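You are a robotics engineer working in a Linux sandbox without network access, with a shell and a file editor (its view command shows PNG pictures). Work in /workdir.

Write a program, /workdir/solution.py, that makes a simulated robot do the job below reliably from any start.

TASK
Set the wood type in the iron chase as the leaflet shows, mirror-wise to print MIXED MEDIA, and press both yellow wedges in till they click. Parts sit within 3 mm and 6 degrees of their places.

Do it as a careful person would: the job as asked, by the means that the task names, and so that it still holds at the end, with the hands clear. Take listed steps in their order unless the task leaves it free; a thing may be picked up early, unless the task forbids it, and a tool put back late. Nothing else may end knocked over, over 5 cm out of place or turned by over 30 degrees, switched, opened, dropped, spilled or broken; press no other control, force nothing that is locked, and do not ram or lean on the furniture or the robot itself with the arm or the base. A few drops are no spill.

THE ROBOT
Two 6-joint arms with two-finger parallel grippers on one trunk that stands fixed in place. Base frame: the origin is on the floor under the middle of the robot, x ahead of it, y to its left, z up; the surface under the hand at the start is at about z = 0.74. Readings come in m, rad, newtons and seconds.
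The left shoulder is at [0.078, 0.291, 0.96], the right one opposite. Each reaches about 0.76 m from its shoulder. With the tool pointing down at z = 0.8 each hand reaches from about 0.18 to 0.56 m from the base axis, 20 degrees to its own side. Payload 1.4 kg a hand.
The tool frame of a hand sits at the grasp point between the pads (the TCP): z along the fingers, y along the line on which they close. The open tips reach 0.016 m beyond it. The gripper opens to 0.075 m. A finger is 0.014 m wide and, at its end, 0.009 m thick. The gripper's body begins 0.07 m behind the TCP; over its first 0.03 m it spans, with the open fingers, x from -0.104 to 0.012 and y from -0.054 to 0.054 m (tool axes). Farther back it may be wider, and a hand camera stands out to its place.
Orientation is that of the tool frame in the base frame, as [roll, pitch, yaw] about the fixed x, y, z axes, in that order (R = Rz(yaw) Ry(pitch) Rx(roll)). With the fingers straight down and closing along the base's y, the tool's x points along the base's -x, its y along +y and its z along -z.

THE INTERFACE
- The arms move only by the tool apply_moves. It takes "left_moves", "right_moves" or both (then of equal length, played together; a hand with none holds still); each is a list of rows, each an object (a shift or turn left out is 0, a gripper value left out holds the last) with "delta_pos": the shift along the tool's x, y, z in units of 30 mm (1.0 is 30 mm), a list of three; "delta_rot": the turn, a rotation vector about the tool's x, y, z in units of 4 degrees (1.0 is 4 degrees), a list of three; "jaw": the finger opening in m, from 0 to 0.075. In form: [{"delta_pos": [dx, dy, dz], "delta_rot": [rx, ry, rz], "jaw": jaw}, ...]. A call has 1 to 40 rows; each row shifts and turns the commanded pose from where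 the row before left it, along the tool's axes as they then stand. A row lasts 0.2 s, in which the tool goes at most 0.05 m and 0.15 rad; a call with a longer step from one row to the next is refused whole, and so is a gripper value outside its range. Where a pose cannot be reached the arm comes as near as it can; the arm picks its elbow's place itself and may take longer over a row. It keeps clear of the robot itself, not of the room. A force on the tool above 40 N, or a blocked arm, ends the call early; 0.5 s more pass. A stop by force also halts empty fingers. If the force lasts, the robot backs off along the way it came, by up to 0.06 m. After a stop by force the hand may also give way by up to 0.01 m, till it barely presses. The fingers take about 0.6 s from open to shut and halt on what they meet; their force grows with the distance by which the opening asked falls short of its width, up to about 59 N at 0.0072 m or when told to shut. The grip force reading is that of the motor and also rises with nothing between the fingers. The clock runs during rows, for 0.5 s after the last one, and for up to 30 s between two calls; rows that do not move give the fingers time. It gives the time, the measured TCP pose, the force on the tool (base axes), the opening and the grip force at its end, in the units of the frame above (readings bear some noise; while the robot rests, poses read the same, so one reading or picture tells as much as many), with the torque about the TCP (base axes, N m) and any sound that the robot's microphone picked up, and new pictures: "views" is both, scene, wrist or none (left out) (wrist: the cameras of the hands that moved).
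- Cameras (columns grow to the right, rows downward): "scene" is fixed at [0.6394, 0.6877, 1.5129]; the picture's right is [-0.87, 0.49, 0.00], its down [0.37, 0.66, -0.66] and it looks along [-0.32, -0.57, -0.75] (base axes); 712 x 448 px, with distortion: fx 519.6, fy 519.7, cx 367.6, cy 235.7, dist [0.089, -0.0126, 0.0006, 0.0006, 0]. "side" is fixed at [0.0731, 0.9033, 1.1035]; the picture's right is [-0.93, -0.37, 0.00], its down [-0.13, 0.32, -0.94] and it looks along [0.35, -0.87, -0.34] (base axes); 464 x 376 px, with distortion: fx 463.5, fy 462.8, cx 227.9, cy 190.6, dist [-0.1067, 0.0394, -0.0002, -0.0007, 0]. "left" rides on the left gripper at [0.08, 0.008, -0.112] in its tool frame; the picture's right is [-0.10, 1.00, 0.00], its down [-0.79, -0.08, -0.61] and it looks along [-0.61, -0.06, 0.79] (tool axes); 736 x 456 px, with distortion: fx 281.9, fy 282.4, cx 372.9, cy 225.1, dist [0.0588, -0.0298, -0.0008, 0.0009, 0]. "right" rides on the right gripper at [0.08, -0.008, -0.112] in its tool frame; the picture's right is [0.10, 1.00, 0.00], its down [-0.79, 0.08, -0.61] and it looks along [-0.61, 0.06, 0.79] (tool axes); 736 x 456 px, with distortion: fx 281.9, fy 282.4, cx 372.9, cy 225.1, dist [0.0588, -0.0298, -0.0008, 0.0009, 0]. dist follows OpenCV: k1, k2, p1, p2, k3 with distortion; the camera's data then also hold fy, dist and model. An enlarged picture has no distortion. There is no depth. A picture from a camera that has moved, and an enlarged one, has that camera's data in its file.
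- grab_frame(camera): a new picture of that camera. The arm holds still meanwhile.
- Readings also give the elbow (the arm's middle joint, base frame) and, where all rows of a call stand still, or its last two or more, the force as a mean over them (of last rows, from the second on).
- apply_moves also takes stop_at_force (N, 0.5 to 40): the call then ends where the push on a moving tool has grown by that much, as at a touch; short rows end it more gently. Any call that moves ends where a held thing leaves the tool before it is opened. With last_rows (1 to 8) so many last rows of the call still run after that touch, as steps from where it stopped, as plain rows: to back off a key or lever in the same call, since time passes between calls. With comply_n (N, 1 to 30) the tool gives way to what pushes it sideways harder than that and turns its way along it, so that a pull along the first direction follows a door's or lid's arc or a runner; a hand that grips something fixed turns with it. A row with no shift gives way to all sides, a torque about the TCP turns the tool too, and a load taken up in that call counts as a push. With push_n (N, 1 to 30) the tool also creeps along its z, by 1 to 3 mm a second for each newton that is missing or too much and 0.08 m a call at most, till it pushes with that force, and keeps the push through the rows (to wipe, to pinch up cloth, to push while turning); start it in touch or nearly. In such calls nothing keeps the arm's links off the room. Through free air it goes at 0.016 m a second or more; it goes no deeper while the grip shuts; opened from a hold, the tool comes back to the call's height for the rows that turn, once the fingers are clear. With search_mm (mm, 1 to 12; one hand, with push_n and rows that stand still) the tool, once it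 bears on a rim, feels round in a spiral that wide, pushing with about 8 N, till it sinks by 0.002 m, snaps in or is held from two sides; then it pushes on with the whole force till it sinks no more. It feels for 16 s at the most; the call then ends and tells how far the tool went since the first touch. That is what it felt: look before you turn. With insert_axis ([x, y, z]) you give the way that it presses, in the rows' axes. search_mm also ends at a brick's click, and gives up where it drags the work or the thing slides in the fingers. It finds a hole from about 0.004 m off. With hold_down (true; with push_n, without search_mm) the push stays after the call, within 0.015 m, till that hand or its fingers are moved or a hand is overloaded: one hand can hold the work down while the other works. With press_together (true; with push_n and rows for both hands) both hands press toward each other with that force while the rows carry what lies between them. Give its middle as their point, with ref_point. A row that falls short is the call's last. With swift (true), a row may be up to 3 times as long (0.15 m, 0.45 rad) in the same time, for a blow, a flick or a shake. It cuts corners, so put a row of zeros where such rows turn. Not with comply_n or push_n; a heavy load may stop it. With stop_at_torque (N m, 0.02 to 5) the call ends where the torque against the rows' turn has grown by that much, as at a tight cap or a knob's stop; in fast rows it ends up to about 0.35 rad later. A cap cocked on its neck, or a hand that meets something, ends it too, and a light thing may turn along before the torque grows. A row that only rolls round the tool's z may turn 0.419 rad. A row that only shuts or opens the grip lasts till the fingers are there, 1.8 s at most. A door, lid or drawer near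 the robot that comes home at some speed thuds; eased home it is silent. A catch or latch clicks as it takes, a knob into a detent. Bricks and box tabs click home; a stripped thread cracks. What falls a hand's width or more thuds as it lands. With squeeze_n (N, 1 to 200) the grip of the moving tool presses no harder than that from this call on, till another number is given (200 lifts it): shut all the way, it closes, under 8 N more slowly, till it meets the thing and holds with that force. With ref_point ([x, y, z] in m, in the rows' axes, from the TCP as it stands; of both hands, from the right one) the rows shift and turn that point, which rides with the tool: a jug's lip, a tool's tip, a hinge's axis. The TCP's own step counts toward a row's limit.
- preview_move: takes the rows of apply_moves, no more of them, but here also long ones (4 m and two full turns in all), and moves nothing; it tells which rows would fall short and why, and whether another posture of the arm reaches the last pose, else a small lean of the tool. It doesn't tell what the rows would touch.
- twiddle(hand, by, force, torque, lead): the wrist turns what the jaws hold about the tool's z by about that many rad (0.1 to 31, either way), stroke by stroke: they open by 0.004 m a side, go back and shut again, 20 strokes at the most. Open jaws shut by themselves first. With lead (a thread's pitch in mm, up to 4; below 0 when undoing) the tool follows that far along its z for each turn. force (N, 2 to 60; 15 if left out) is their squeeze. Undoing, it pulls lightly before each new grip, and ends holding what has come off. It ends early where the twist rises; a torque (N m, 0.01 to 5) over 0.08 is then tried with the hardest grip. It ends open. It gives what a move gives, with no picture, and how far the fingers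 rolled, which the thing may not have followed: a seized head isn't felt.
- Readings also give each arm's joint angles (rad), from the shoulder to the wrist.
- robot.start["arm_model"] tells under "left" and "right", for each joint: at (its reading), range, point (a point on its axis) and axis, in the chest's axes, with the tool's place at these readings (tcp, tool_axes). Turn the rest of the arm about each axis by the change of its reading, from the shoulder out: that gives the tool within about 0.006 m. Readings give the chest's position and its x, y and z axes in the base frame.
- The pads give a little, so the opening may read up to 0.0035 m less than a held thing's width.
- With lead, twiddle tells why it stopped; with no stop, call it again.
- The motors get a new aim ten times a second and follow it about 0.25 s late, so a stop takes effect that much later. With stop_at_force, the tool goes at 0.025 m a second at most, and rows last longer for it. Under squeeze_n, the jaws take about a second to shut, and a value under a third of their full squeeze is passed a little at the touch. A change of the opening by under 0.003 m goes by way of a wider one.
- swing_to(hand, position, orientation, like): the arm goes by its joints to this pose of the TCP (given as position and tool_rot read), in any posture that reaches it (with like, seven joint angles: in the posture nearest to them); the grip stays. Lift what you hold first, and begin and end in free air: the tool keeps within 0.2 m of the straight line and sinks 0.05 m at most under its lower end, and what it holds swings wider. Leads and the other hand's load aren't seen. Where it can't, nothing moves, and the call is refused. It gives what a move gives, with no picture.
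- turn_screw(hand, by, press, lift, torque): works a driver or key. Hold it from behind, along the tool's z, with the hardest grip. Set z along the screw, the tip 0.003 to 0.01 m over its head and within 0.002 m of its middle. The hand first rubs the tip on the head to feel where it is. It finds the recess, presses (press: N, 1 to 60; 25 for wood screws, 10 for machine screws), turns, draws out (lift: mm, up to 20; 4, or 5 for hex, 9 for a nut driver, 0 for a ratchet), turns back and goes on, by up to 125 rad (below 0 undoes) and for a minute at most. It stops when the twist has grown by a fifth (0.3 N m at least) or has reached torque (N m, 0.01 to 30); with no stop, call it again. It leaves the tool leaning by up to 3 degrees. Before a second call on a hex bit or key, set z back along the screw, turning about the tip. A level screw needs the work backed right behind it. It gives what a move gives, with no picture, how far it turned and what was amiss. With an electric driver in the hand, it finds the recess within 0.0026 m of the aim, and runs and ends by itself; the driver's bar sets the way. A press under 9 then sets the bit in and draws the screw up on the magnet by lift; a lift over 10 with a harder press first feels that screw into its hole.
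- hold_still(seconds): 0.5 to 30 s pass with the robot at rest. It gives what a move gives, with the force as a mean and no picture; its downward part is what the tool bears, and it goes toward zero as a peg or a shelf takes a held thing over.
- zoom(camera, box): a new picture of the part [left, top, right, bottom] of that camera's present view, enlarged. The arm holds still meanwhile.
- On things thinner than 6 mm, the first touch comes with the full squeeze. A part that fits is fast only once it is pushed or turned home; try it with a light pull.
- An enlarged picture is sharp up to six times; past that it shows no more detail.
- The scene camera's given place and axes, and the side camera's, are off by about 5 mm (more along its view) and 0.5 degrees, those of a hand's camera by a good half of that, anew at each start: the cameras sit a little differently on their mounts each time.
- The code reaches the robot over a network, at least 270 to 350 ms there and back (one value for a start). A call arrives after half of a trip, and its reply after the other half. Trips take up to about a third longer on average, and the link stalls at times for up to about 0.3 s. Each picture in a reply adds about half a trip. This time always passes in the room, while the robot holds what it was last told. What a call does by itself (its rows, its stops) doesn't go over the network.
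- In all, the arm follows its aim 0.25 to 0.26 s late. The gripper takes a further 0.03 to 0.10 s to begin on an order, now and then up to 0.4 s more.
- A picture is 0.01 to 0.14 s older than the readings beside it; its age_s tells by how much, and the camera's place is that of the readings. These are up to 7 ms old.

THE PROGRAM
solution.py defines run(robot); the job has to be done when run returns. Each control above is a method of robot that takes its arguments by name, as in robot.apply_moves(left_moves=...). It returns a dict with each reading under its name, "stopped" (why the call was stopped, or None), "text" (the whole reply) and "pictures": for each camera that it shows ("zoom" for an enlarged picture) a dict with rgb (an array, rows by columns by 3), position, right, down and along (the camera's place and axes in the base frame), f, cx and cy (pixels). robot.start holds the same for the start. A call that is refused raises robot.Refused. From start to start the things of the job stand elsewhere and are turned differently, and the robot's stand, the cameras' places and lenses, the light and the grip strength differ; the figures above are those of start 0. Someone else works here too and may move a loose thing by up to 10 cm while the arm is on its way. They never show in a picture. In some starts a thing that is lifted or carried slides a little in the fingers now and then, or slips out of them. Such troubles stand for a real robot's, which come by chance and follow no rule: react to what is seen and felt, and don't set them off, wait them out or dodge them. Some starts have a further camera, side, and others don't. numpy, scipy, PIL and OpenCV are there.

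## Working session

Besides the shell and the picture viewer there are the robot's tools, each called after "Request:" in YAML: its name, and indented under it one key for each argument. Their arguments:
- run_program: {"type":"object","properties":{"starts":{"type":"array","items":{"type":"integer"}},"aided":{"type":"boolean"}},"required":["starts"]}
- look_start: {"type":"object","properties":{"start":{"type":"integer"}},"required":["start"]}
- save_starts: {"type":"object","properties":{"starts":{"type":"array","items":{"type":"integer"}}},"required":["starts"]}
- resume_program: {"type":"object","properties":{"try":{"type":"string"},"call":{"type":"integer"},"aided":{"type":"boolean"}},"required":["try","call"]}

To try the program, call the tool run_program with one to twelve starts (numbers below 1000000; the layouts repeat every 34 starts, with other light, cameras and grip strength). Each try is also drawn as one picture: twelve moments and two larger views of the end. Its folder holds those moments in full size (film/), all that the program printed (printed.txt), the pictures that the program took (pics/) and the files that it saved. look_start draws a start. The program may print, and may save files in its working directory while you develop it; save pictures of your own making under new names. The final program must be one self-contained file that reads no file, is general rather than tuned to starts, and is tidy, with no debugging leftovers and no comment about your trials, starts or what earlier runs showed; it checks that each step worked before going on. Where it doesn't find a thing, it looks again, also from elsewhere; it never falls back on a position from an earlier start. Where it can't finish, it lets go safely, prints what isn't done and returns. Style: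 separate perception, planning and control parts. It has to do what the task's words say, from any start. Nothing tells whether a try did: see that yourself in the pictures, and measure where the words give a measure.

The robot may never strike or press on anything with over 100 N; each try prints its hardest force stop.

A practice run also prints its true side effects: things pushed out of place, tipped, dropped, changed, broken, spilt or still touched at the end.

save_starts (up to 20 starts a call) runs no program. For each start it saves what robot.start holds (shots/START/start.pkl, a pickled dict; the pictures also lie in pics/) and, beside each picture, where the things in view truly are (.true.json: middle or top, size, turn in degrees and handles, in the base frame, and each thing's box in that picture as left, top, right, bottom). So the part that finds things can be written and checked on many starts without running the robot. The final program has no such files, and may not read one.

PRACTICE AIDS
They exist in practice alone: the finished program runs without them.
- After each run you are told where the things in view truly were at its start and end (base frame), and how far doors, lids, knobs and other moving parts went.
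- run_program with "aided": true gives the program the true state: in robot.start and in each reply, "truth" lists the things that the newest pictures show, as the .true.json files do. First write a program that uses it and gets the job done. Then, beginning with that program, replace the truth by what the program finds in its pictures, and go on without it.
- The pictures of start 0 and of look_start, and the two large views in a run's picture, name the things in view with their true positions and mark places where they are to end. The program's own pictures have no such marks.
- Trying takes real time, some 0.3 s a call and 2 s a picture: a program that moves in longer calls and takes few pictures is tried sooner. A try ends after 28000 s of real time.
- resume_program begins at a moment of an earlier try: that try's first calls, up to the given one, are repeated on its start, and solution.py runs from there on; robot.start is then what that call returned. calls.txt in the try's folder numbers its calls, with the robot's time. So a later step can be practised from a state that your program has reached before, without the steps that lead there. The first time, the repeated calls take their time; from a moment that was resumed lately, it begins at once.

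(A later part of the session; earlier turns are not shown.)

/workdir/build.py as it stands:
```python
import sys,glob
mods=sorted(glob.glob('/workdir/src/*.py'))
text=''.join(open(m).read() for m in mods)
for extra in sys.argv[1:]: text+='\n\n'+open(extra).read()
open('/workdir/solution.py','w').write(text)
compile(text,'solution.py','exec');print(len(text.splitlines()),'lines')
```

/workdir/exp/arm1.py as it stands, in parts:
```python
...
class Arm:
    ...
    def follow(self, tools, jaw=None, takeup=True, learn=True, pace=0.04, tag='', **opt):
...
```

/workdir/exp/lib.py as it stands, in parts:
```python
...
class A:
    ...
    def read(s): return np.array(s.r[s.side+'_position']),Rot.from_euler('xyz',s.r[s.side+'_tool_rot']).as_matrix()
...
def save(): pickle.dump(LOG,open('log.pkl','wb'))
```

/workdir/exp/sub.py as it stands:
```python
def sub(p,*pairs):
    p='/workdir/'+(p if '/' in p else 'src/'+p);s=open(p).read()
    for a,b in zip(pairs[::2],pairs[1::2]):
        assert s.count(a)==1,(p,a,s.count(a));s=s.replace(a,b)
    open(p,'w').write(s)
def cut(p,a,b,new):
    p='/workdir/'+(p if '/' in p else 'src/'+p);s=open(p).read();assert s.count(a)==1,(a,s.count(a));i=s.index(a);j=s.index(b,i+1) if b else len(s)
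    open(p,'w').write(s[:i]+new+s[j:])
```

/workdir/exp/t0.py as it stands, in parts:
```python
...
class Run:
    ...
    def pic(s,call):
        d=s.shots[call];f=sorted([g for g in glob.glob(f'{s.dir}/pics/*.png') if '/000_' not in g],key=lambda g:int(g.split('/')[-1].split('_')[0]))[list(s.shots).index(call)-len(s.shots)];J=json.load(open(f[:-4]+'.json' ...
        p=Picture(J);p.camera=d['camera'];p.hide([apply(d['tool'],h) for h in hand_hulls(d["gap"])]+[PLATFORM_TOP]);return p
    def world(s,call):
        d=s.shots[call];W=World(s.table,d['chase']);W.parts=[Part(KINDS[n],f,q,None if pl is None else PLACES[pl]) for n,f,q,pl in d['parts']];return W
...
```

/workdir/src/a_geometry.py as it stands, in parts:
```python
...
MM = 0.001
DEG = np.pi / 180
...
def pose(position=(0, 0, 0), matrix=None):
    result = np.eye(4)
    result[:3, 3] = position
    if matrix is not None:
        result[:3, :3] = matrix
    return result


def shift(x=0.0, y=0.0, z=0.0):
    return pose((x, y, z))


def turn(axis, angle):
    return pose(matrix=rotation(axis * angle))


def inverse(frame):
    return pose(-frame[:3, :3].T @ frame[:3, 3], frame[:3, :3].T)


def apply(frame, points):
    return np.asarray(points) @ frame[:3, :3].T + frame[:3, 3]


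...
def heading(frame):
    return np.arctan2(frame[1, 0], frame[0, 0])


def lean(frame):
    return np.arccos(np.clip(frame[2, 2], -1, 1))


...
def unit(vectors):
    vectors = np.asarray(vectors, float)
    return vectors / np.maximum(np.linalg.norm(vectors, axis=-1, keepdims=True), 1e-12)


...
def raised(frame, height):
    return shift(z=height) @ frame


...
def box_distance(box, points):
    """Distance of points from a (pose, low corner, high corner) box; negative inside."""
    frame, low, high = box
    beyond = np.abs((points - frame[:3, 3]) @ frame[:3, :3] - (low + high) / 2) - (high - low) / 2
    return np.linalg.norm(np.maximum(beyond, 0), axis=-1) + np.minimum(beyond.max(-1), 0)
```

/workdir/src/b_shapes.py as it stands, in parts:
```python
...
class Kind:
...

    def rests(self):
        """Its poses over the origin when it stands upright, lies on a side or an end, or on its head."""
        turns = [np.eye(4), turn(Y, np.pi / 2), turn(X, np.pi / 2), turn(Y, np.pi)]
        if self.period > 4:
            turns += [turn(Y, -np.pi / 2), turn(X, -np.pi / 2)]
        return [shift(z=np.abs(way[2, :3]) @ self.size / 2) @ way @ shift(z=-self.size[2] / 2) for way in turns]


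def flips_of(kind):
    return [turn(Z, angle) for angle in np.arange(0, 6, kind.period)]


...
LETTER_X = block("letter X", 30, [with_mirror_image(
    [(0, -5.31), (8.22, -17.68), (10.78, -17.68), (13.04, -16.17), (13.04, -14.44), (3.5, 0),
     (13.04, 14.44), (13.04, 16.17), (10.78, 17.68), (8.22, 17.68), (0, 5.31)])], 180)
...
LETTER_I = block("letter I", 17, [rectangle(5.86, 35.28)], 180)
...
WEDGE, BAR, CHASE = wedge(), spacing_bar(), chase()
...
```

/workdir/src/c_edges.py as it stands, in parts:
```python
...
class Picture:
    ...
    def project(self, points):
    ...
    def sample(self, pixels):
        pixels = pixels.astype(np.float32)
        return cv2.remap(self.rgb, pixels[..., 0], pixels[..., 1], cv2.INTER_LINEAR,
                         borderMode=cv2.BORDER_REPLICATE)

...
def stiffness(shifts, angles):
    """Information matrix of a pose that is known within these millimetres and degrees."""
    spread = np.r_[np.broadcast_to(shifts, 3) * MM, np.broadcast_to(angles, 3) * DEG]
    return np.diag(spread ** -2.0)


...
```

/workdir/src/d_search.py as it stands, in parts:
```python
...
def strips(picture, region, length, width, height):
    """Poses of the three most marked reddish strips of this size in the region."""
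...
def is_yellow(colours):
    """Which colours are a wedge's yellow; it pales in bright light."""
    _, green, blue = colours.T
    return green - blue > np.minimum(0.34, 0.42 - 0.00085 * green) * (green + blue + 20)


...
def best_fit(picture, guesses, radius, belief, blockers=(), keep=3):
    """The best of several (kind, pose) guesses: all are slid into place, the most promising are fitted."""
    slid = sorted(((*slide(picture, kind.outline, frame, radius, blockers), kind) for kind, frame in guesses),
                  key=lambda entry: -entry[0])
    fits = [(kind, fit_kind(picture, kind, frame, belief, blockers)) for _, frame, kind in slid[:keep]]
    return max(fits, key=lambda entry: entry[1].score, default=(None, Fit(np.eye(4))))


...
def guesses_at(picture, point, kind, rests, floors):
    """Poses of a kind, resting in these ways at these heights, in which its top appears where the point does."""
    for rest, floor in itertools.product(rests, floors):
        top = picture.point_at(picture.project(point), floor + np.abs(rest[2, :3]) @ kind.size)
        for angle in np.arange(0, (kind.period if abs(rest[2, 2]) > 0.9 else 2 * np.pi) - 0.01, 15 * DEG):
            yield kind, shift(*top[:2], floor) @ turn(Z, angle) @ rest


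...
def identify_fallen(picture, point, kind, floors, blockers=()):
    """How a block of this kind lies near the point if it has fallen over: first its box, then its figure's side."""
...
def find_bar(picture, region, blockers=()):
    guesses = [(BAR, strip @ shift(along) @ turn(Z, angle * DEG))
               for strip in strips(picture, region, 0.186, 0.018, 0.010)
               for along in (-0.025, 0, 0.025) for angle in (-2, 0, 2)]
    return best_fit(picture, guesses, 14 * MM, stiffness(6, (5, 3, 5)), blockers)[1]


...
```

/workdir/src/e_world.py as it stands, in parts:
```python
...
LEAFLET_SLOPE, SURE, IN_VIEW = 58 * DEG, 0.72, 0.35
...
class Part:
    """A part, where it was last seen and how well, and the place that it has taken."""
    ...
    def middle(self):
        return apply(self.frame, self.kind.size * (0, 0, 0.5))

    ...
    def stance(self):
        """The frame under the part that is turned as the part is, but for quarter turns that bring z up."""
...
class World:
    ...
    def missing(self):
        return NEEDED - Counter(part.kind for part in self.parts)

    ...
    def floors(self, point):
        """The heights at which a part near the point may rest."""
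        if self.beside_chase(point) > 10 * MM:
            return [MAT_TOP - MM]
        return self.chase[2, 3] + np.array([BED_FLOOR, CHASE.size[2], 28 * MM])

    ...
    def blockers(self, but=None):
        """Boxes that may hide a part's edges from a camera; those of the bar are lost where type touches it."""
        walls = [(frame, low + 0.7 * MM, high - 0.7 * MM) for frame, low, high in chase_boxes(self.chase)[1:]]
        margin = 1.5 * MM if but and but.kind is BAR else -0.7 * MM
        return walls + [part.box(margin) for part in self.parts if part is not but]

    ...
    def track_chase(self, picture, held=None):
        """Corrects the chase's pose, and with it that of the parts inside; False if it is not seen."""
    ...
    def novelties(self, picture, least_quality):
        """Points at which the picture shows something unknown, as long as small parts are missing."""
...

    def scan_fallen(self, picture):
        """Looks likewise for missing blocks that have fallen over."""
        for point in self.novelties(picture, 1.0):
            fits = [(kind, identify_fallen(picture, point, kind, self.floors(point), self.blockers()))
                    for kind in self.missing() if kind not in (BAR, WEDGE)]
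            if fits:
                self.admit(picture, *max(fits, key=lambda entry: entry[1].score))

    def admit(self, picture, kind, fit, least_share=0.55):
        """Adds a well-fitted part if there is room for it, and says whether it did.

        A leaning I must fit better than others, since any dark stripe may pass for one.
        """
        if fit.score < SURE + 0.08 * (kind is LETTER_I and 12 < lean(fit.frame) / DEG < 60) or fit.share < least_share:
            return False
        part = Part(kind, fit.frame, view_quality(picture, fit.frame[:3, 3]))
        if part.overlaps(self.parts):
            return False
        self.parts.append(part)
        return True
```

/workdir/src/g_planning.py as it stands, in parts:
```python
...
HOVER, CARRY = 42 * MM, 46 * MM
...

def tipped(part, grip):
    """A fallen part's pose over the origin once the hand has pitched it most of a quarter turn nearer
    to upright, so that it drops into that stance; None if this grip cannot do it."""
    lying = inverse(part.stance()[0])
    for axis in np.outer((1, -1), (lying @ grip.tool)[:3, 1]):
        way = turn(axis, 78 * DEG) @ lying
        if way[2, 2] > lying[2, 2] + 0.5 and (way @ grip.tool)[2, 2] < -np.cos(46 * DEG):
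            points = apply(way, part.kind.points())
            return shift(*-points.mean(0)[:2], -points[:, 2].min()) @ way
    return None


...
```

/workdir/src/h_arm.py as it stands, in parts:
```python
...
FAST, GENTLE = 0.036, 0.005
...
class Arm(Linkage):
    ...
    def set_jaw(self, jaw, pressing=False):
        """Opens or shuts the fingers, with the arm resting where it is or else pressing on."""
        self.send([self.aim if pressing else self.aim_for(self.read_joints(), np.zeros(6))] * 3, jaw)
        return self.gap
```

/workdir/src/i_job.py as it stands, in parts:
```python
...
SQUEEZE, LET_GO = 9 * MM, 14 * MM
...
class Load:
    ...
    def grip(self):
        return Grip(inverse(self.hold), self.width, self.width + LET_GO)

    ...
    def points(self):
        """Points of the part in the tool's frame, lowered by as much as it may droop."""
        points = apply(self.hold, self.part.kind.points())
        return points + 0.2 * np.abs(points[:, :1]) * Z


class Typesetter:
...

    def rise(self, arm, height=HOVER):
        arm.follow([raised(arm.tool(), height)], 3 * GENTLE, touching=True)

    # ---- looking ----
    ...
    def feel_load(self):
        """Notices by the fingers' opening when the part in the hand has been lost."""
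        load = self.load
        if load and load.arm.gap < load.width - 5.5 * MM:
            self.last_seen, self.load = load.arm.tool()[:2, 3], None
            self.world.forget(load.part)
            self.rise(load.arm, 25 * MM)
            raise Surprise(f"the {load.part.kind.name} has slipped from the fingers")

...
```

```bash
cd /workdir; export OMP_NUM_THREADS=1; cat exp/mont.py | head -20; rm -f pics/a.png; cat > /tmp/v.py <<'E'
exec(open('/workdir/exp/t0.py').read())
R=Run('027_start42');Q=Run('027_start41')
g=lambda p:np.clip(255*(p.rgb/255)**.8,0,255).astype(np.uint8)
ims=[g(R.pic(c)) for c in (194,218-2+2 if 218 in R.shots else 194,242)]+[g(Q.pic(246))]
ims=[cv2.resize(i,(736,456)) for i in ims]
Image.fromarray(np.vstack([np.hstack(ims[:2]),np.hstack(ims[2:])])).save('/workdir/pics/a.png')
print([t for t in R.shots[194]['truth'] if ' x ' in t['name']])
E
python3 /tmp/v.py; cat src/d_search.py
```

```text
import cv2,numpy as np
def mont(ims,path,cols=4,w=490,rot=False,labels=None):
    out=[]
    for i,im in enumerate(ims):
        h=int(w*456/736);im=cv2.resize(im,(w,h),interpolation=cv2.INTER_AREA)
        if rot: im=np.ascontiguousarray(im[::-1,::-1])
        cv2.putText(im,str(labels[i] if labels else i),(3,16),0,0.55,(255,255,0),2)
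        out.append(im)
    while len(out)%cols: out.append(out[0]*0)
    cv2.imwrite(path,np.vstack([np.hstack(out[i:i+cols]) for i in range(0,len(out),cols)])[...,::-1])
def crop(im,cx,cy,r=130,s=2,grid=20):
    x0,y0=int(cx-r),int(cy-r)
    M=np.array([[s,0,-x0*s+(s-1)/2],[0,s,-y0*s+(s-1)/2]],float)
    o=cv2.warpAffine(im,M,(2*r*s,2*r*s),flags=cv2.INTER_CUBIC)
    for x in range(-(-x0//grid)*grid,x0+2*r,grid):
        cv2.line(o,((x-x0)*s,0),((x-x0)*s,6),(255,255,255),1)
        if x%(2*grid)==0: cv2.putText(o,str(x),((x-x0)*s-12,18),0,0.4,(255,255,255),1)
    for y in range(-(-y0//grid)*grid,y0+2*r,grid):
        cv2.line(o,(0,(y-y0)*s),(6,(y-y0)*s),(255,255,255),1)
        if y%(2*grid)==0: cv2.putText(o,str(y),(8,(y-y0)*s+4),0,0.4,(255,255,255),1)
[{'name': 'letter x block', 'centre': [0.407, 0.107, 0.77], 'size': [0.03, 0.04, 0.023], 'yaw': 126.0, 'tilt': 39, 'foot_top_z': [0.745, 0.794]}]


# ======================================================================================
# Perception: searching a picture
# ======================================================================================

CELL = 2.5 * MM
MAP_CORNER, MAP_SHAPE = np.array([0.10, -0.72]), (304, 576)
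MAP_POINTS = MAP_CORNER + CELL * np.moveaxis(np.indices(MAP_SHAPE), 0, -1)
CLOSE_FIT, WIDE_FIT = (3, 2, 2, 1.5, 1.2, 1.2), (7, 5, 4, 3, 3, 2, 2, 1.5, 1.2, 1.2)


def overhead(picture, height):
    """The colours of a level plane on the map's grid, and the cells that the picture shows."""
    points = np.dstack([MAP_POINTS, np.full(MAP_SHAPE, height)])
    pixels = picture.project(points)
    steep = unit(picture.camera[:3, 3] - points)[..., 2] > 0.35
    return picture.sample(pixels), picture.shows(pixels) & steep


def peaks(response, spacing, least):
    """Cells where the response is highest within the spacing, the strongest first."""
    size = int(spacing / CELL) * 2 + 1
    cells = np.argwhere((response >= cv2.dilate(response, np.ones((size, size)))) & (response > least))
    return sorted(map(tuple, cells), key=lambda cell: -response[cell])


def lumps(picture, region, known):
    """Points of the region where the colours are as busy as on a small part, the busiest first;
    what the known boxes cover does not count."""
    colours, seen = overhead(picture, MAT_TOP + 20 * MM)
    if not (seen & region).any():
        return []
    red, green, blue = np.moveaxis(colours, -1, 0)
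    busy = np.max([np.abs(channel - cv2.GaussianBlur(channel, (0, 0), 4 * MM / CELL))
                   for channel in (red, 1.5 * blue - 0.75 * red, 1.5 * (green - blue))], 0)
    cells = np.c_[MAP_POINTS[seen], np.full(seen.sum(), MAT_TOP + 20 * MM)]
    eye = picture.camera[:3, 3]
    busy[seen] *= ~behind_boxes(cells + 0.05 * unit(cells - eye), eye, known)
    total, weight = (cv2.GaussianBlur((image * seen).astype(np.float32), (0, 0), 12 * MM / CELL) for image in (busy, 1))
    response = total / (weight + 0.05) / (np.median(colours[seen]) + 20) * (seen & region)
    return [np.r_[MAP_POINTS[cell], MAT_TOP + 20 * MM] for cell in peaks(response.astype(np.float32), 16 * MM, 0.11)]


def strips(picture, region, length, width, height):
    """Poses of the three most marked reddish strips of this size in the region."""
    colours, seen = overhead(picture, MAT_TOP + height)
    redness = ((colours[..., 0] - colours[..., 1]) / (colours.sum(-1) + 30) * seen).astype(np.float32)
    side, across = max(MAP_SHAPE), round((width + 8 * MM) / CELL)
    best, best_angle = np.zeros(MAP_SHAPE, np.float32), np.zeros(MAP_SHAPE)
    for angle in range(0, 180, 5):
        spin = cv2.getRotationMatrix2D((MAP_SHAPE[1] / 2, MAP_SHAPE[0] / 2), angle, 1)
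        spin[1, 2] += (side - MAP_SHAPE[0]) / 2
        turned = cv2.blur(cv2.warpAffine(redness, spin, (side, side)), (3, int(width / CELL) - 1))
        ridge = turned - np.maximum(np.roll(turned, across, 0), np.roll(turned, -across, 0))
        ridge = cv2.blur(np.sqrt(np.maximum(ridge - 0.02, 0)), (int(length / CELL), 1))
        ridge = cv2.warpAffine(ridge, spin, MAP_SHAPE[::-1], flags=cv2.WARP_INVERSE_MAP | cv2.INTER_LINEAR)
        best_angle[ridge > best] = 90 - angle
        best = np.maximum(best, ridge)
    return [shift(*MAP_POINTS[cell], MAT_TOP) @ turn(Z, best_angle[cell] * DEG)
            for cell in peaks((best * region).astype(np.float32), 0.04, 0.15)[:3]]


def slide(picture, outline, frame, radius, blockers=(), heights=(0.0,), points=60):
    """The shift of an outline, level within the radius, that suits the picture best, and how well."""
    edges = visible_edges(picture, outline, frame, blockers)
    if edges.share < 0.2:
        return 0.0, frame
    shrink = max(1, round(1.2 * picture.detail(frame[:3, 3])))
    falls, some = picture.colour_falls(shrink), slice(None, None, max(1, len(edges.trust) // points))
    steps = np.linspace(-radius, radius, 2 * int(radius / (1.4 * MM)) + 1)
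    shifts = np.stack(np.meshgrid(steps, steps, heights), -1).reshape(-1, 3)
    placed, pixel = apply(frame, edges.point[some]), edges.pixel[some, None]
    slopes = (picture.project(placed[:, None] + MM * np.eye(3)) - pixel) / MM
    columns, rows = np.moveaxis(((pixel + shifts @ slopes) / shrink + 0.5).astype(int), -1, 0)
    cells = np.clip(rows, 0, falls.shape[0] - 1) * falls.shape[1] + np.clip(columns, 0, falls.shape[1] - 1)
    plain = ~edges.colour[some].any(1)
    colour = np.where(plain[:, None], 0.2, edges.colour[some])
    weights = (edges.across[some, :, None] * colour[:, None]).reshape(-1, 6, 1).astype(np.float32)
    strength = (falls.reshape(-1, 6).take(cells, 0) @ weights)[..., 0]
    strength[plain] = np.abs(strength[plain])
    total = edges.trust[some] @ (strength / (np.abs(strength) + 0.12)) / edges.trust[some].sum()
    return float(total.max()), pose(shifts[total.argmax()]) @ frame


def is_yellow(colours):
    """Which colours are a wedge's yellow; it pales in bright light."""
    _, green, blue = colours.T
    return green - blue > np.minimum(0.34, 0.42 - 0.00085 * green) * (green + blue + 20)


def is_green(red, green, blue):
    return (green > 1.1 * red + 3) & (green > blue)


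def top_colours(picture, kind, frame, extent=0.3):
    """Colours at the visible points of the inner part of that face of a part which points up."""
    points = np.array(list(itertools.product(np.linspace(-extent, extent, 5), repeat=3)))
    up = np.abs(frame[2, :3]).argmax()
    points[:, up] = 0.5 * np.sign(frame[2, up])
    pixels = picture.project(apply(frame, (points + (0, 0, 0.5)) * kind.size))
    return picture.sample(pixels[None])[0][picture.shows(pixels)]


def has_its_colours(picture, kind, frame):
    """Since other things could lend the edges, a wedge must be yellow on top, a fallen block plain
    and not yellow, and an upright letter must show none of the mat's green."""
    if kind is WEDGE or frame[2, 2] < 0.3:
        colours = top_colours(picture, kind, frame)
        return (len(colours) >= 20 and (is_yellow(colours).mean() > 0.5) == (kind is WEDGE)
                and (kind is WEDGE or colours[:, 0].std() < 0.2 * colours[:, 0].mean()))
    colours = top_colours(picture, kind, frame, 0.38)
    return kind.outline.stencil is None or (is_green(*colours.T) & (colours[:, 1] > 55)).sum() <= 0.12 * len(colours)


def fit_kind(picture, kind, frame, belief, blockers=(), reaches=WIDE_FIT):
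    fit = fit_outline(picture, kind.outline, frame, frame, belief, blockers, reaches)
    fit.score *= has_its_colours(picture, kind, fit.frame)
    return fit


def best_fit(picture, guesses, radius, belief, blockers=(), keep=3):
    """The best of several (kind, pose) guesses: all are slid into place, the most promising are fitted."""
    slid = sorted(((*slide(picture, kind.outline, frame, radius, blockers), kind) for kind, frame in guesses),
                  key=lambda entry: -entry[0])
    fits = [(kind, fit_kind(picture, kind, frame, belief, blockers)) for _, frame, kind in slid[:keep]]
    return max(fits, key=lambda entry: entry[1].score, default=(None, Fit(np.eye(4))))


def refit(picture, kind, frame, radius, belief, blockers=(), swing=0.0):
    """Finds a thing again near where it was, turned by up to the swing."""
    turns = np.arange(-(swing // (5 * DEG)), swing // (5 * DEG) + 1) * 5 * DEG
    guesses = [(kind, pose(frame[:3, 3], rotation(Z * angle) @ frame[:3, :3])) for angle in turns]
    return best_fit(picture, guesses, radius, belief, blockers, keep=2)[1]


def refit_long(picture, outline, frame, radius, belief, blockers=()):
    """Finds a long thing again: first by its long edges, then lengthwise by the few edges across it."""
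    def merit(moved):
        edges = visible_edges(picture, outline, moved, blockers)
        if len(edges.index) == 0:
            return 0.0
        reach = max(1.0, 0.5 * picture.detail(moved[:3, 3]))
        offset, strength = find_edges(picture, edges, reach)
        crosswise = np.abs(outline.tangent[edges.index, 0]) < 0.5
        return (edges.trust * (strength * np.exp(-0.5 * (offset / reach) ** 2) - 0.15))[crosswise].sum()

    _, slid = slide(picture, outline, frame, radius, blockers, np.linspace(-0.6, 0.6, 7) * radius, 150)
    fit = max((fit_outline(picture, outline, start, frame, belief, blockers, WIDE_FIT) for start in (frame, slid)),
              key=lambda fit: fit.score)
    level = fit.frame @ shift(-(inverse(frame) @ fit.frame)[0, 3])
    along = max(np.arange(-1.5 * radius, 1.5 * radius, MM), key=lambda x: merit(level @ shift(x)) - abs(x) / 0.03)
    return max(fit_outline(picture, outline, level @ shift(along), frame, belief, blockers, CLOSE_FIT), fit,
               key=lambda fit: fit.score)


def try_leaning(picture, kind, fit, blockers=()):
    """Fits a part once more from several leans, since it may rest on an edge."""
    top, fits = shift(z=kind.size[2]), [fit]
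    for axis in (X, -X, Y, -Y):
        start = pose(apply(fit.frame, top[:3, 3]), rotation(axis * 12 * DEG) @ fit.frame[:3, :3]) @ inverse(top)
        fits.append(fit_kind(picture, kind, start, stiffness(6, 8), blockers))
    return max(fits, key=lambda other: other.score + 0.04 * (other is fit))


def guesses_at(picture, point, kind, rests, floors):
    """Poses of a kind, resting in these ways at these heights, in which its top appears where the point does."""
    for rest, floor in itertools.product(rests, floors):
        top = picture.point_at(picture.project(point), floor + np.abs(rest[2, :3]) @ kind.size)
        for angle in np.arange(0, (kind.period if abs(rest[2, 2]) > 0.9 else 2 * np.pi) - 0.01, 15 * DEG):
            yield kind, shift(*top[:2], floor) @ turn(Z, angle) @ rest


def identify(picture, point, kinds, floors, blockers=()):
    """Which of the kinds is near the point, and how: a wedge in any way, a block only upright."""
    around = point + np.c_[np.reshape(np.indices((7, 7)).T - 3, (-1, 2)) * 3 * MM, np.full(49, -5 * MM)]
    yellow = is_yellow(picture.sample(picture.project(around)[None])[0]).mean() > 0.15
    guesses = [guess for kind in kinds if (kind is WEDGE) == yellow
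               for guess in guesses_at(picture, point, kind, kind.rests()[:4 if yellow else 1], floors)]
    kind, fit = best_fit(picture, guesses, 14 * MM, stiffness(6, 6), blockers, keep=3 + len(floors) + 2 * yellow)
    return kind, try_leaning(picture, kind, fit, blockers) if 0.45 < fit.score < 0.8 else fit


def shows_figure(picture, kind, frame):
    """Whether a block's figure faces the camera; a wedge needs none to be told apart."""
    return kind is WEDGE or unit(picture.camera[:3, 3] - apply(frame, kind.size * Z)) @ frame[:3, 2] > 0.2


def evidence(picture, kind, fit):
    """A fit's score, which counts for less if it rests on a block's body alone."""
    return fit.score - 0.1 * (not shows_figure(picture, kind, fit.frame))


def identify_fallen(picture, point, kind, floors, blockers=()):
    """How a block of this kind lies near the point if it has fallen over: first its box, then its figure's side."""
    guesses = list(guesses_at(picture, point, kind, kind.rests()[1:4], floors))
    box = best_fit(picture, guesses, 16 * MM, stiffness(5, 5), blockers, keep=8)[1]
    halves = [about(kind.size * (0, 0, 0.5), turn(axis, np.pi)) for axis in (X, Y, Z)]
    fits = [fit_kind(picture, kind, box.frame @ half, stiffness(4, 4), blockers) for half in halves if box.score > 0.5]
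    return max([box] + fits, key=lambda fit: evidence(picture, kind, fit))


def squared_up(hold, kind):
    """A part's pose in the tool's frame once the pads have centred it and turned it square to them."""
    middle, across = kind.size * (0, 0, 0.5), hold[:3, np.abs(hold[1, :3]).argmax()]
    skew = np.cross(across * np.sign(across[1]), Y)
    squaring = rotation(unit(skew) * np.arcsin(np.linalg.norm(skew)))
    return pose(apply(hold, middle) * (1, 0, 1), squaring @ hold[:3, :3]) @ pose(-middle)


def fit_held(picture, kind, tool, hold, blockers=()):
    """Fits a part between the pads, where it can only have slid along them or rolled between them."""
    across = np.abs(hold[1, :3]) > 0.7
    belief = stiffness(np.where(across, 1, 4), np.where(across, 1.5 if kind is BAR else 5, 1.5))
    best = unmoved = fit_kind(picture, kind, tool @ hold, belief, blockers)
    for roll, drop in itertools.product((0, -8, 8), (0, 5)):
        if best.score < 0.75:
            start = tool @ about(FINGERTIP - 4 * MM * Z, turn(Y, roll * DEG)) @ shift(z=drop * MM) @ hold
            fit = refit(picture, kind, start, 6 * MM, belief, blockers)
            if fit.score > best.score and mismatch(fit.frame, tool @ hold) < 16 * MM:
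                best = fit
    return best if best.score > max(unmoved.score + 0.1, 0.7) else unmoved


def find_chase(picture, region):
    marks = strips(picture, region, 0.06, 0.011, 0.017)
    guesses = [(CHASE, mark @ turn(Z, angle * DEG) @ inverse(RED_MARK))
               for mark in marks for angle in (-4, 0, 4, 176, 180, 184)]
    return best_fit(picture, guesses, 14 * MM, stiffness(20, 4))[1]


def find_bar(picture, region, blockers=()):
    guesses = [(BAR, strip @ shift(along) @ turn(Z, angle * DEG))
               for strip in strips(picture, region, 0.186, 0.018, 0.010)
               for along in (-0.025, 0, 0.025) for angle in (-2, 0, 2)]
    return best_fit(picture, guesses, 14 * MM, stiffness(6, (5, 3, 5)), blockers)[1]


def find_mount(data, side, gap):
    """Where the camera sits on the hand, from the fingers' edges in its picture."""
    picture = Picture(data)
    picture.camera = nominal_mount(side)
    fit = fit_outline(picture, finger_outline(gap), np.eye(4), np.eye(4), stiffness(2.7, 0.3), reaches=WIDE_FIT)
    return Fit(inverse(fit.frame) @ picture.camera, fit.score)
```

View /workdir/pics/a.png

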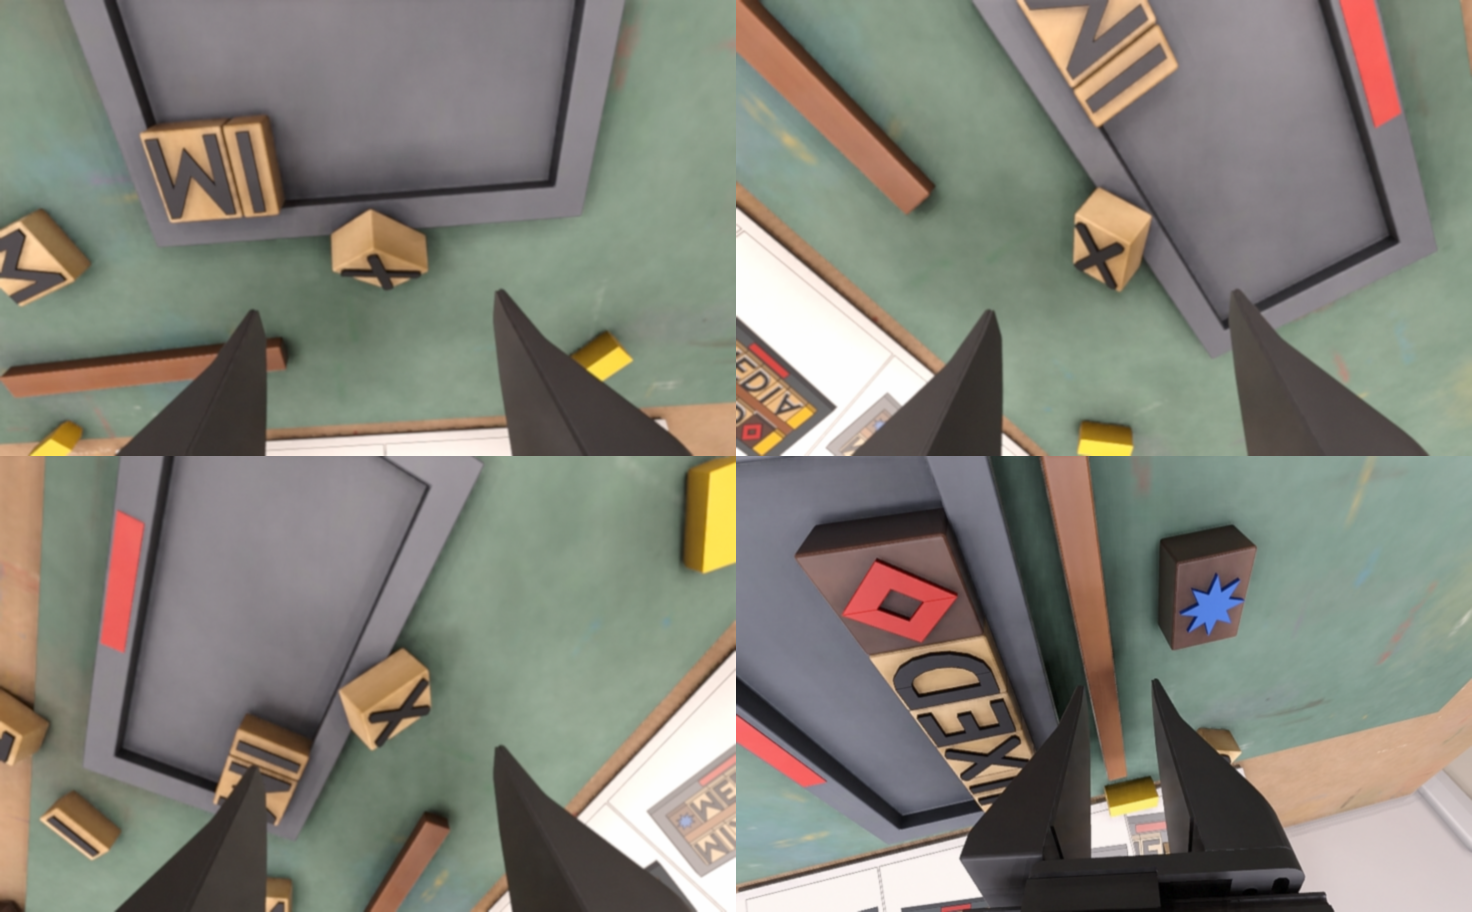

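```bash
cd /workdir; export OMP_NUM_THREADS=1 OPENBLAS_NUM_THREADS=1; cp -r src /tmp/src_v6
python3 - <<'E'
exec(open('/workdir/exp/sub.py').read())
cut('b_shapes.py','    def rests(self):','\n\ndef flips_of','''    def resting(self, way):
        """Its pose when, turned this way, it has its middle over the origin and its lowest point level with it."""
        return shift(z=np.abs(way[2, :3]) @ self.size / 2) @ way @ shift(z=-self.size[2] / 2)

    def rests(self):
        """Its poses when it stands upright, lies on an end, on a side, or on its head."""
        ways = np.eye(4), turn(Y, np.pi / 2), turn(X, np.pi / 2), turn(Y, np.pi)
        return [self.resting(way) for way in ways]

    def leans(self):
        """Its poses when it is propped up against something."""
        return [self.resting(turn(X, angle * DEG) @ turn(Z, side))
                for angle in (25, 45, 65) for side in np.arange(0, self.period - 0.01, 30 * DEG)]
''')
sub('d_search.py','''def squared_up(''','''def identify_leaning(picture, point, kinds, floor, blockers=()):
    """Which of the kinds leans steeply near the point, and how."""
    guesses = [guess for kind in kinds if (kind is WEDGE) == is_yellow_at(picture, point)
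               for guess in guesses_at(picture, point, kind, kind.leans(), [floor])]
    return best_fit(picture, guesses, 16 * MM, stiffness(6, 8), blockers, keep=12)


def squared_up(''','''    around = point + np.c_[np.reshape(np.indices((7, 7)).T - 3, (-1, 2)) * 3 * MM, np.full(49, -5 * MM)]
    yellow = is_yellow(picture.sample(picture.project(around)[None])[0]).mean() > 0.15
''','''    yellow = is_yellow_at(picture, point)
''','''def is_green(''','''def is_yellow_at(picture, point):
    around = point + np.c_[np.reshape(np.indices((7, 7)).T - 3, (-1, 2)) * 3 * MM, np.full(49, -5 * MM)]
    return is_yellow(picture.sample(picture.project(around)[None])[0]).mean() > 0.15


def is_green(''','''    guesses = [(BAR, strip @ shift(along) @ turn(Z, angle * DEG))
               for strip in strips(picture, region, 0.186, 0.018, 0.010)
               for along in (-0.025, 0, 0.025) for angle in (-2, 0, 2)]
    return best_fit(picture, guesses, 14 * MM, stiffness(6, (5, 3, 5)), blockers)[1]
''','''    """Finds the bar; it is taken to lie on its narrow side only if that fits clearly better."""
    frames = [strip @ shift(along) @ turn(Z, angle * DEG) for strip in strips(picture, region, 0.186, 0.018, 0.010)
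              for along in (-0.025, 0, 0.025) for angle in (-2, 0, 2)]
    flat, on_edge = (best_fit(picture, [(BAR, frame @ rest) for frame in frames], 14 * MM, stiffness(6, (5, 3, 5)),
                              blockers)[1] for rest in BAR.rests()[::2])
    return on_edge if on_edge.score > flat.score + 0.08 else flat
''')
E
grep -n "rests()" src/*.py
cat > /tmp/v.py <<'E'
exec(open('/workdir/exp/t0.py').read())
def fmt(f): return '(%.0f %.0f %.0f lean %.0f yaw %.0f)'%(*f[:3,3]*1e3,lean(f)/DEG,heading(f)/DEG)
R=Run('027_start42')
for c in [c for c in R.shots if 194<=c<=264]:
    p=R.pic(c);W=R.world(c);W.track_chase(p)
    for pt in W.novelties(p,1.0):
        d=min(box_distance(b,pt) for b in W.blockers())
        if d<.03:
            t=time.time();k,f=identify_leaning(p,pt,[LETTER_X],W.floors(pt)[0],W.blockers())
            print(c,pt*1e3,'d %.0f'%(d*1e3),'%.2f %.2f'%(f.score,f.share),fmt(f.frame),'%.1fs'%(time.time()-t))
R=Run('027_start41')
for c in [c for c in R.shots if 242<=c<=300]:
    p=R.pic(c);W=R.world(c);W.parts=[q for q in W.parts if q.kind is not BAR]
    f=find_bar(p,W.table.region,W.blockers());print(c,'%.2f %.2f'%(f.score,f.share),fmt(f.frame))
E
python3 /tmp/v.py
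```

```text
src/d_search.py:183:               for guess in guesses_at(picture, point, kind, kind.rests()[:4 if yellow else 1], floors)]
src/d_search.py:200:    guesses = list(guesses_at(picture, point, kind, kind.rests()[1:4], floors))
src/d_search.py:248:                              blockers)[1] for rest in BAR.rests()[::2])
194 [367.5  35.  766. ] d 1 0.63 0.92 (369 36 763 lean 64 yaw 103) 0.8s
194 [422.5  95.  766. ] d 17 0.88 1.00 (409 99 762 lean 39 yaw 125) 0.9s
196 [377.5  17.5 766. ] d -4 0.66 0.20 (364 49 772 lean 65 yaw 30) 0.7s
196 [425.  95. 766.] d 18 0.90 1.00 (410 97 762 lean 39 yaw 124) 0.9s
196 [390.  152.5 766. ] d 8 0.58 0.44 (381 118 768 lean 67 yaw 136) 0.7s
198 [375.   37.5 766. ] d -3 0.52 0.78 (351 23 770 lean 64 yaw 168) 0.8s
198 [280. 100. 766.] d 6 0.44 1.00 (274 89 770 lean 71 yaw 113) 0.8s
198 [397.5  92.5 766. ] d 7 0.36 1.00 (362 97 763 lean 17 yaw -137) 0.9s
198 [427.5  90.  766. ] d 23 0.82 1.00 (408 96 759 lean 40 yaw 126) 0.9s
201 [370.  35. 766.] d -0 0.98 0.31 (355 11 767 lean 62 yaw -22) 0.8s
201 [272.5  80.  766. ] d 9 0.33 0.64 (274 81 760 lean 69 yaw -179) 0.9s
203 [372.5   5.  766. ] d -0 0.75 0.40 (370 -11 765 lean 66 yaw 178) 0.8s
210 [272.5 102.5 766. ] d 9 0.62 0.67 (269 124 764 lean 47 yaw -1) 0.8s
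212 [412.5 122.5 766. ] d 13 0.60 0.28 (401 127 759 lean 63 yaw 59) 0.8s
218 [362.5  35.  766. ] d 1 0.53 0.47 (366 24 757 lean 72 yaw -83) 0.9s
218 [280.  80. 766.] d 5 0.49 0.73 (289 85 770 lean 72 yaw -62) 0.8s
218 [420.   97.5 766. ] d 17 0.90 1.00 (406 98 761 lean 40 yaw 124) 0.9s
220 [420.  102.5 766. ] d 15 0.92 1.00 (408 99 763 lean 40 yaw 125) 0.9s
220 [375.  40. 766.] d -4 0.61 0.33 (382 26 774 lean 64 yaw 48) 0.8s
222 [370.   37.5 766. ] d -3 0.57 0.81 (341 24 767 lean 66 yaw 80) 0.9s
222 [277.5  80.  766. ] d 7 0.34 0.97 (249 80 770 lean 73 yaw -121) 0.9s
222 [400.   87.5 766. ] d 8 0.52 0.48 (397 92 758 lean 47 yaw -149) 0.8s
222 [390. 115. 766.] d 8 0.38 0.76 (356 111 765 lean 48 yaw -145) 0.8s
227 [370.  25. 766.] d 1 0.57 0.85 (366 -3 759 lean 49 yaw -162) 0.9s
242 [362.5  30.  766. ] d -2 0.74 0.57 (369 47 757 lean 64 yaw 87) 0.9s
242 [420.  85. 766.] d 15 0.88 1.00 (409 96 761 lean 40 yaw 124) 0.9s
242 [285.   82.5 766. ] d 5 0.43 1.00 (292 100 771 lean 71 yaw -62) 0.9s
244 [365.   27.5 766. ] d -4 0.66 0.97 (371 39 762 lean 42 yaw 85) 0.9s
244 [420.  85. 766.] d 13 0.92 1.00 (410 95 762 lean 40 yaw 124) 0.9s
246 [377.5  35.  766. ] d -3 0.58 0.80 (354 42 764 lean 44 yaw 59) 1.0s
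246 [420.   72.5 766. ] d 15 0.68 0.64 (406 93 759 lean 48 yaw 65) 0.8s
246 [282.5 105.  766. ] d 7 0.31 0.78 (293 119 767 lean 65 yaw 1) 0.9s
246 [387.5 165.  766. ] d 10 0.35 1.00 (369 156 760 lean 27 yaw 134) 0.9s
249 [365.  30. 766.] d -0 0.49 0.46 (345 41 772 lean 63 yaw 75) 0.9s
258 [187.5 215.  766. ] d 19 0.53 1.00 (225 244 767 lean 70 yaw -70) 0.9s
242 0.84 0.88 (523 188 756 lean 90 yaw -0)
244 0.80 0.70 (529 190 737 lean 12 yaw -1)
246 1.00 0.88 (525 191 754 lean 92 yaw -1)
248 1.00 0.91 (523 191 756 lean 90 yaw -0)
250 0.80 0.67 (529 190 737 lean 12 yaw -1)
252 1.00 0.81 (527 192 754 lean 91 yaw -0)
254 0.99 0.92 (523 191 755 lean 90 yaw -0)
256 0.80 0.67 (529 190 737 lean 13 yaw -1)
258 0.99 0.88 (527 192 753 lean 93 yaw -0)
260 1.00 0.92 (524 190 755 lean 90 yaw -0)
262 0.82 0.68 (533 188 740 lean 15 yaw -1)
264 0.98 0.69 (529 192 752 lean 92 yaw -1)
266 0.79 0.74 (536 185 730 lean 1 yaw -0)
275 1.00 0.85 (522 191 756 lean 90 yaw -0)
277 1.00 0.91 (524 191 755 lean 90 yaw -0)
279 0.79 0.64 (529 190 737 lean 12 yaw -1)
281 0.99 0.87 (527 192 753 lean 92 yaw -0)
283 0.99 0.96 (523 190 755 lean 90 yaw -0)
285 0.85 0.67 (534 188 740 lean 15 yaw -1)
287 0.99 0.84 (526 193 753 lean 95 yaw -1)
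289 1.00 0.87 (523 191 756 lean 90 yaw -0)
291 0.80 0.67 (535 189 739 lean 14 yaw -1)
293 0.99 0.73 (529 192 752 lean 92 yaw -1)
295 1.00 0.91 (523 191 756 lean 90 yaw -0)
297 0.83 0.68 (534 188 740 lean 14 yaw -1)
299 0.84 0.94 (521 192 758 lean 97 yaw -0)
```

```bash
cd /workdir; export OMP_NUM_THREADS=1 OPENBLAS_NUM_THREADS=1
python3 - <<'E'
exec(open('/workdir/exp/sub.py').read())
cut('e_world.py','    def scan_fallen(self, picture):','        part = Part(kind, fit.frame, view_quality','''    def scan_fallen(self, picture):
        """Looks likewise for missing parts that have fallen over, or that lean on something near."""
        for point in self.novelties(picture, 1.0):
            kinds, floors, blockers = list(self.missing() - Counter([BAR])), self.floors(point), self.blockers()
            fits = [(kind, identify_fallen(picture, point, kind, floors, blockers))
                    for kind in kinds if kind is not WEDGE]
            if min(box_distance(box, point) for box in blockers) < 30 * MM:
                fits.append(identify_leaning(picture, point, kinds, floors[0], blockers))
            for kind, fit in sorted(fits, key=lambda entry: -entry[1].score):
                if self.admit(picture, kind, fit):
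                    break

    def admit(self, picture, kind, fit, least_share=0.55):
        """Adds a well-fitted part if there is room for it, and says whether it did.

        A leaning one must fit better than others, above all an I, for which any dark stripe may pass.
        """
        leaning = (12 if kind is LETTER_I else 22) < lean(fit.frame) / DEG < 72
        if fit.score < SURE + 0.08 * leaning or fit.share < least_share:
            return False
''')
cut('g_planning.py','def tipped(part, grip):','            points = apply(way, part.kind.points())','''def tipped(part, grip):
    """A fallen part's pose over the origin once the hand has turned it so far toward upright that it
    drops into that stance; None if this grip cannot do it.  A block is pitched, the bar is rolled."""
    lying = inverse(part.stance()[0])
    axis, angle = (lying[:3, 0], 47 * DEG) if part.kind is BAR else ((lying @ grip.tool)[:3, 1], 78 * DEG)
    for way in (turn(axis, angle) @ lying, turn(axis, -angle) @ lying):
        if way[2, 2] > lying[2, 2] + 0.5 and (way @ grip.tool)[2, 2] < -0.675:
''')
sub('i_job.py','''        load = self.load
        load.part.frame, load.part.quality, self.load = load.arm.tool() @ load.hold, 0.0, None
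        self.last_seen = load.part.middle()[:2]
        load.arm.set_jaw(load.width + LET_GO)
        self.rise(load.arm)
''','''        """Opens the fingers and draws them up along their pads."""
        load, tool = self.load, self.load.arm.tool()
        load.part.frame, load.part.quality, self.load = tool @ load.hold, 0.0, None
        self.last_seen = load.part.middle()[:2]
        load.arm.set_jaw(load.width + LET_GO)
        self.rise(load.arm, HOVER, unit(Z - tool[2, 1] * tool[:3, 1]))
''','''    def rise(self, arm, height=HOVER):
        arm.follow([raised(arm.tool(), height)], 3 * GENTLE, touching=True)
''','''    def rise(self, arm, height=HOVER, way=Z):
        arm.follow([pose(height * way) @ arm.tool()], 3 * GENTLE, touching=True)
''')
E
grep -n "def lean" -A3 src/a_geometry.py; grep -n "def raised" -A3 src/a_geometry.py; python3 build.py exp/dev.py; sed -n '190,193p;238,241p' runs/027_start41/calls.txt | cut -c1-150
```

```text
72:def lean(frame):
73-    return np.arccos(np.clip(frame[2, 2], -1, 1))
74-
75-
100:def raised(frame, height):
101-    return shift(z=height) @ frame
102-
103-
2405 lines
190 404.0 s zoom
191 407.4 s apply_moves
192 407.6 s zoom
193 409.6 s apply_moves
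238 479.2 s apply_moves
239 480.9 s apply_moves
240 482.5 s apply_moves
241 484.0 s apply_moves
```

Request:
resume_program:
  try: "027_start41"
  call: 240
  aided: true

```text
start 41: the program ran to its end; ended at 1056 s after 216 calls; force stops 0; side effects: none; picture: runs/028_start41/film.png
truly, at the start (base frame, m): iron chase middle [0.511, 0.105, 0.754], turned -2.0 degrees; letter m block middle [0.422, 0.483, 0.758], turned -110.0 degrees; letter i block middle [0.324, -0.005, 0.756], turned 118.0 degrees; letter x block middle [0.567, 0.396, 0.758], turned -96.0 degrees; letter e block middle [0.302, 0.059, 0.752], turned -17.0 degrees; letter d block middle [0.614, 0.264, 0.758], turned -115.0 degrees; red diamond block middle [0.59, -0.044, 0.758], turned -177.0 degrees; blue star block middle [0.48, 0.243, 0.758], turned 91.0 degrees; letter m block middle [0.336, 0.37, 0.758], turned -40.0 degrees; letter e block middle [0.514, -0.086, 0.758], turned -77.0 degrees; letter d block middle [0.312, 0.292, 0.755], turned -52.0 degrees; letter i block middle [0.356, -0.17, 0.758], turned -106.0 degrees; letter a block middle [0.501, 0.472, 0.758], turned 54.0 degrees; spacing bar middle [0.479, 0.316, 0.752], turned -175.0 degrees; yellow wedge middle [0.644, 0.207, 0.756], turned -3.0 degrees; yellow wedge middle [0.354, -0.076, 0.756], turned 117.0 degrees
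truly, at the end (base frame, m): iron chase middle [0.512, 0.104, 0.754], turned -2.0 degrees; letter m block middle [0.422, 0.483, 0.758], turned -110.0 degrees; letter i block middle [0.562, 0.132, 0.763], turned 178.0 degrees; letter x block middle [0.539, 0.133, 0.763], turned 178.0 degrees; letter e block middle [0.511, 0.134, 0.763], turned -2.0 degrees; letter d block middle [0.614, 0.264, 0.758], turned -115.0 degrees; red diamond block middle [0.454, 0.135, 0.763], turned -2.0 degrees; blue star block middle [0.48, 0.243, 0.758], turned 91.0 degrees; letter m block middle [0.589, 0.131, 0.763], turned -2.0 degrees; letter e block middle [0.515, -0.086, 0.758], turned -77.0 degrees; letter d block middle [0.485, 0.134, 0.763], turned -2.0 degrees; letter i block middle [0.357, -0.17, 0.758], turned -106.0 degrees; letter a block middle [0.501, 0.472, 0.758], turned 54.0 degrees; spacing bar middle [0.512, 0.189, 0.752], turned 177.0 degrees; yellow wedge middle [0.644, 0.207, 0.756], turned -3.0 degrees; yellow wedge middle [0.355, -0.076, 0.756], turned 117.0 degrees
Setback: the fingers do not get around the spacing bar.
Setback: no grip is found for the spacing bar.
Setback: no grip is found for the spacing bar.
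Setback: the spacing bar lies otherwise than thought.
Setback: no grip is found for the spacing bar.
Setback: no grip is found for the spacing bar.
Setback: no grip is found for the spacing bar.
Setback: the fingers do not get around the spacing bar.
Setback: no grip is found for the spacing bar.
Setback: no grip is found for the spacing bar.
Setback: no grip is found for the spacing bar.
Setback: the fingers do not get around the spacing bar.
Setback: no grip is found for the spacing bar.
Setback: no grip is found for the spacing bar.
Setback: no grip is found for the spacing bar.
Setback: the fingers do not get around the spacing bar.
Setback: no grip is found for the spacing bar.
Setback: no grip is found for the spacing bar.
Setback: no grip is found for the spacing bar.
Setback: the fingers do not get around the spacing bar.
Setback: no grip is found for the spacing bar.
Setback: no grip is found for the spacing bar.
Setback: no grip is found for the spacing bar.
Setback: the fingers do not get around the spacing bar.
Setback: no grip is found for the spacing bar.
Setback: no grip is found for the spacing bar.
Setback: no grip is found for the spacing bar.
Setback: the fingers do not get around the spacing bar.
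Setback: no grip is found for the spacing bar.
Setback: no grip is found for the spacing bar.
Stopped, since the work makes no headway.
Not done: spacing bar (middle row), blue star (near row), letter M (near row), letter E (near row), letter D (near row), letter I (near row), letter A (near row), yellow wedge (far row), yellow wedge (near row).
```

Request:
resume_program:
  try: "027_start42"
  call: 192
  aided: true

```text
start 42: the program ran to its end; ended at 1291 s after 447 calls; force stops 0; side effects: none; picture: runs/029_start42/film.png
truly, at the start (base frame, m): iron chase middle [0.332, 0.1, 0.754], turned -90.0 degrees; letter m block middle [0.506, 0.358, 0.758], turned 47.0 degrees; letter i block middle [0.27, -0.061, 0.758], turned -125.0 degrees; letter x block middle [0.518, 0.071, 0.758], turned 94.0 degrees; letter e block middle [0.362, -0.283, 0.758], turned -67.0 degrees; letter d block middle [0.384, 0.441, 0.758], turned -129.0 degrees; red diamond block middle [0.216, -0.205, 0.755], turned 34.0 degrees; blue star block middle [0.426, -0.257, 0.758], turned 90.0 degrees; letter m block middle [0.45, 0.119, 0.758], turned -7.0 degrees; letter e block middle [0.218, -0.005, 0.755], turned -103.0 degrees; letter d block middle [0.409, 0.501, 0.756], turned 66.0 degrees; letter i block middle [0.471, -0.181, 0.758], turned 82.0 degrees; letter a block middle [0.202, 0.182, 0.752], turned -12.0 degrees; spacing bar middle [0.482, -0.052, 0.752], turned 93.0 degrees; yellow wedge middle [0.497, 0.238, 0.756], turned -135.0 degrees; yellow wedge middle [0.545, -0.143, 0.756], turned -146.0 degrees
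truly, at the end (base frame, m): iron chase middle [0.333, 0.099, 0.754], turned -90.0 degrees; letter m block middle [0.362, 0.024, 0.763], turned -90.0 degrees; letter i block middle [0.303, 0.134, 0.763], turned -90.0 degrees; letter x block middle [0.362, 0.074, 0.763], turned -90.0 degrees; letter e block middle [0.362, 0.101, 0.763], turned -90.0 degrees; letter d block middle [0.303, 0.112, 0.763], turned -90.0 degrees; red diamond block middle [0.362, 0.159, 0.763], turned -90.0 degrees; blue star block middle [0.303, 0.021, 0.763], turned -90.0 degrees; letter m block middle [0.303, 0.055, 0.763], turned -90.0 degrees; letter e block middle [0.303, 0.085, 0.763], turned -90.0 degrees; letter d block middle [0.362, 0.128, 0.763], turned -90.0 degrees; letter i block middle [0.362, 0.05, 0.763], turned 90.0 degrees; letter a block middle [0.303, 0.159, 0.763], turned -90.0 degrees; spacing bar middle [0.333, 0.1, 0.757], turned 90.0 degrees; yellow wedge middle [0.362, 0.185, 0.762], turned 90.0 degrees; yellow wedge middle [0.303, 0.185, 0.762], turned -90.0 degrees
Setback: the red diamond does not go in.
Setback: the red diamond does not sit right.
Setback: the letter I is not where it was.
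The type is set and both wedges have clicked.
```

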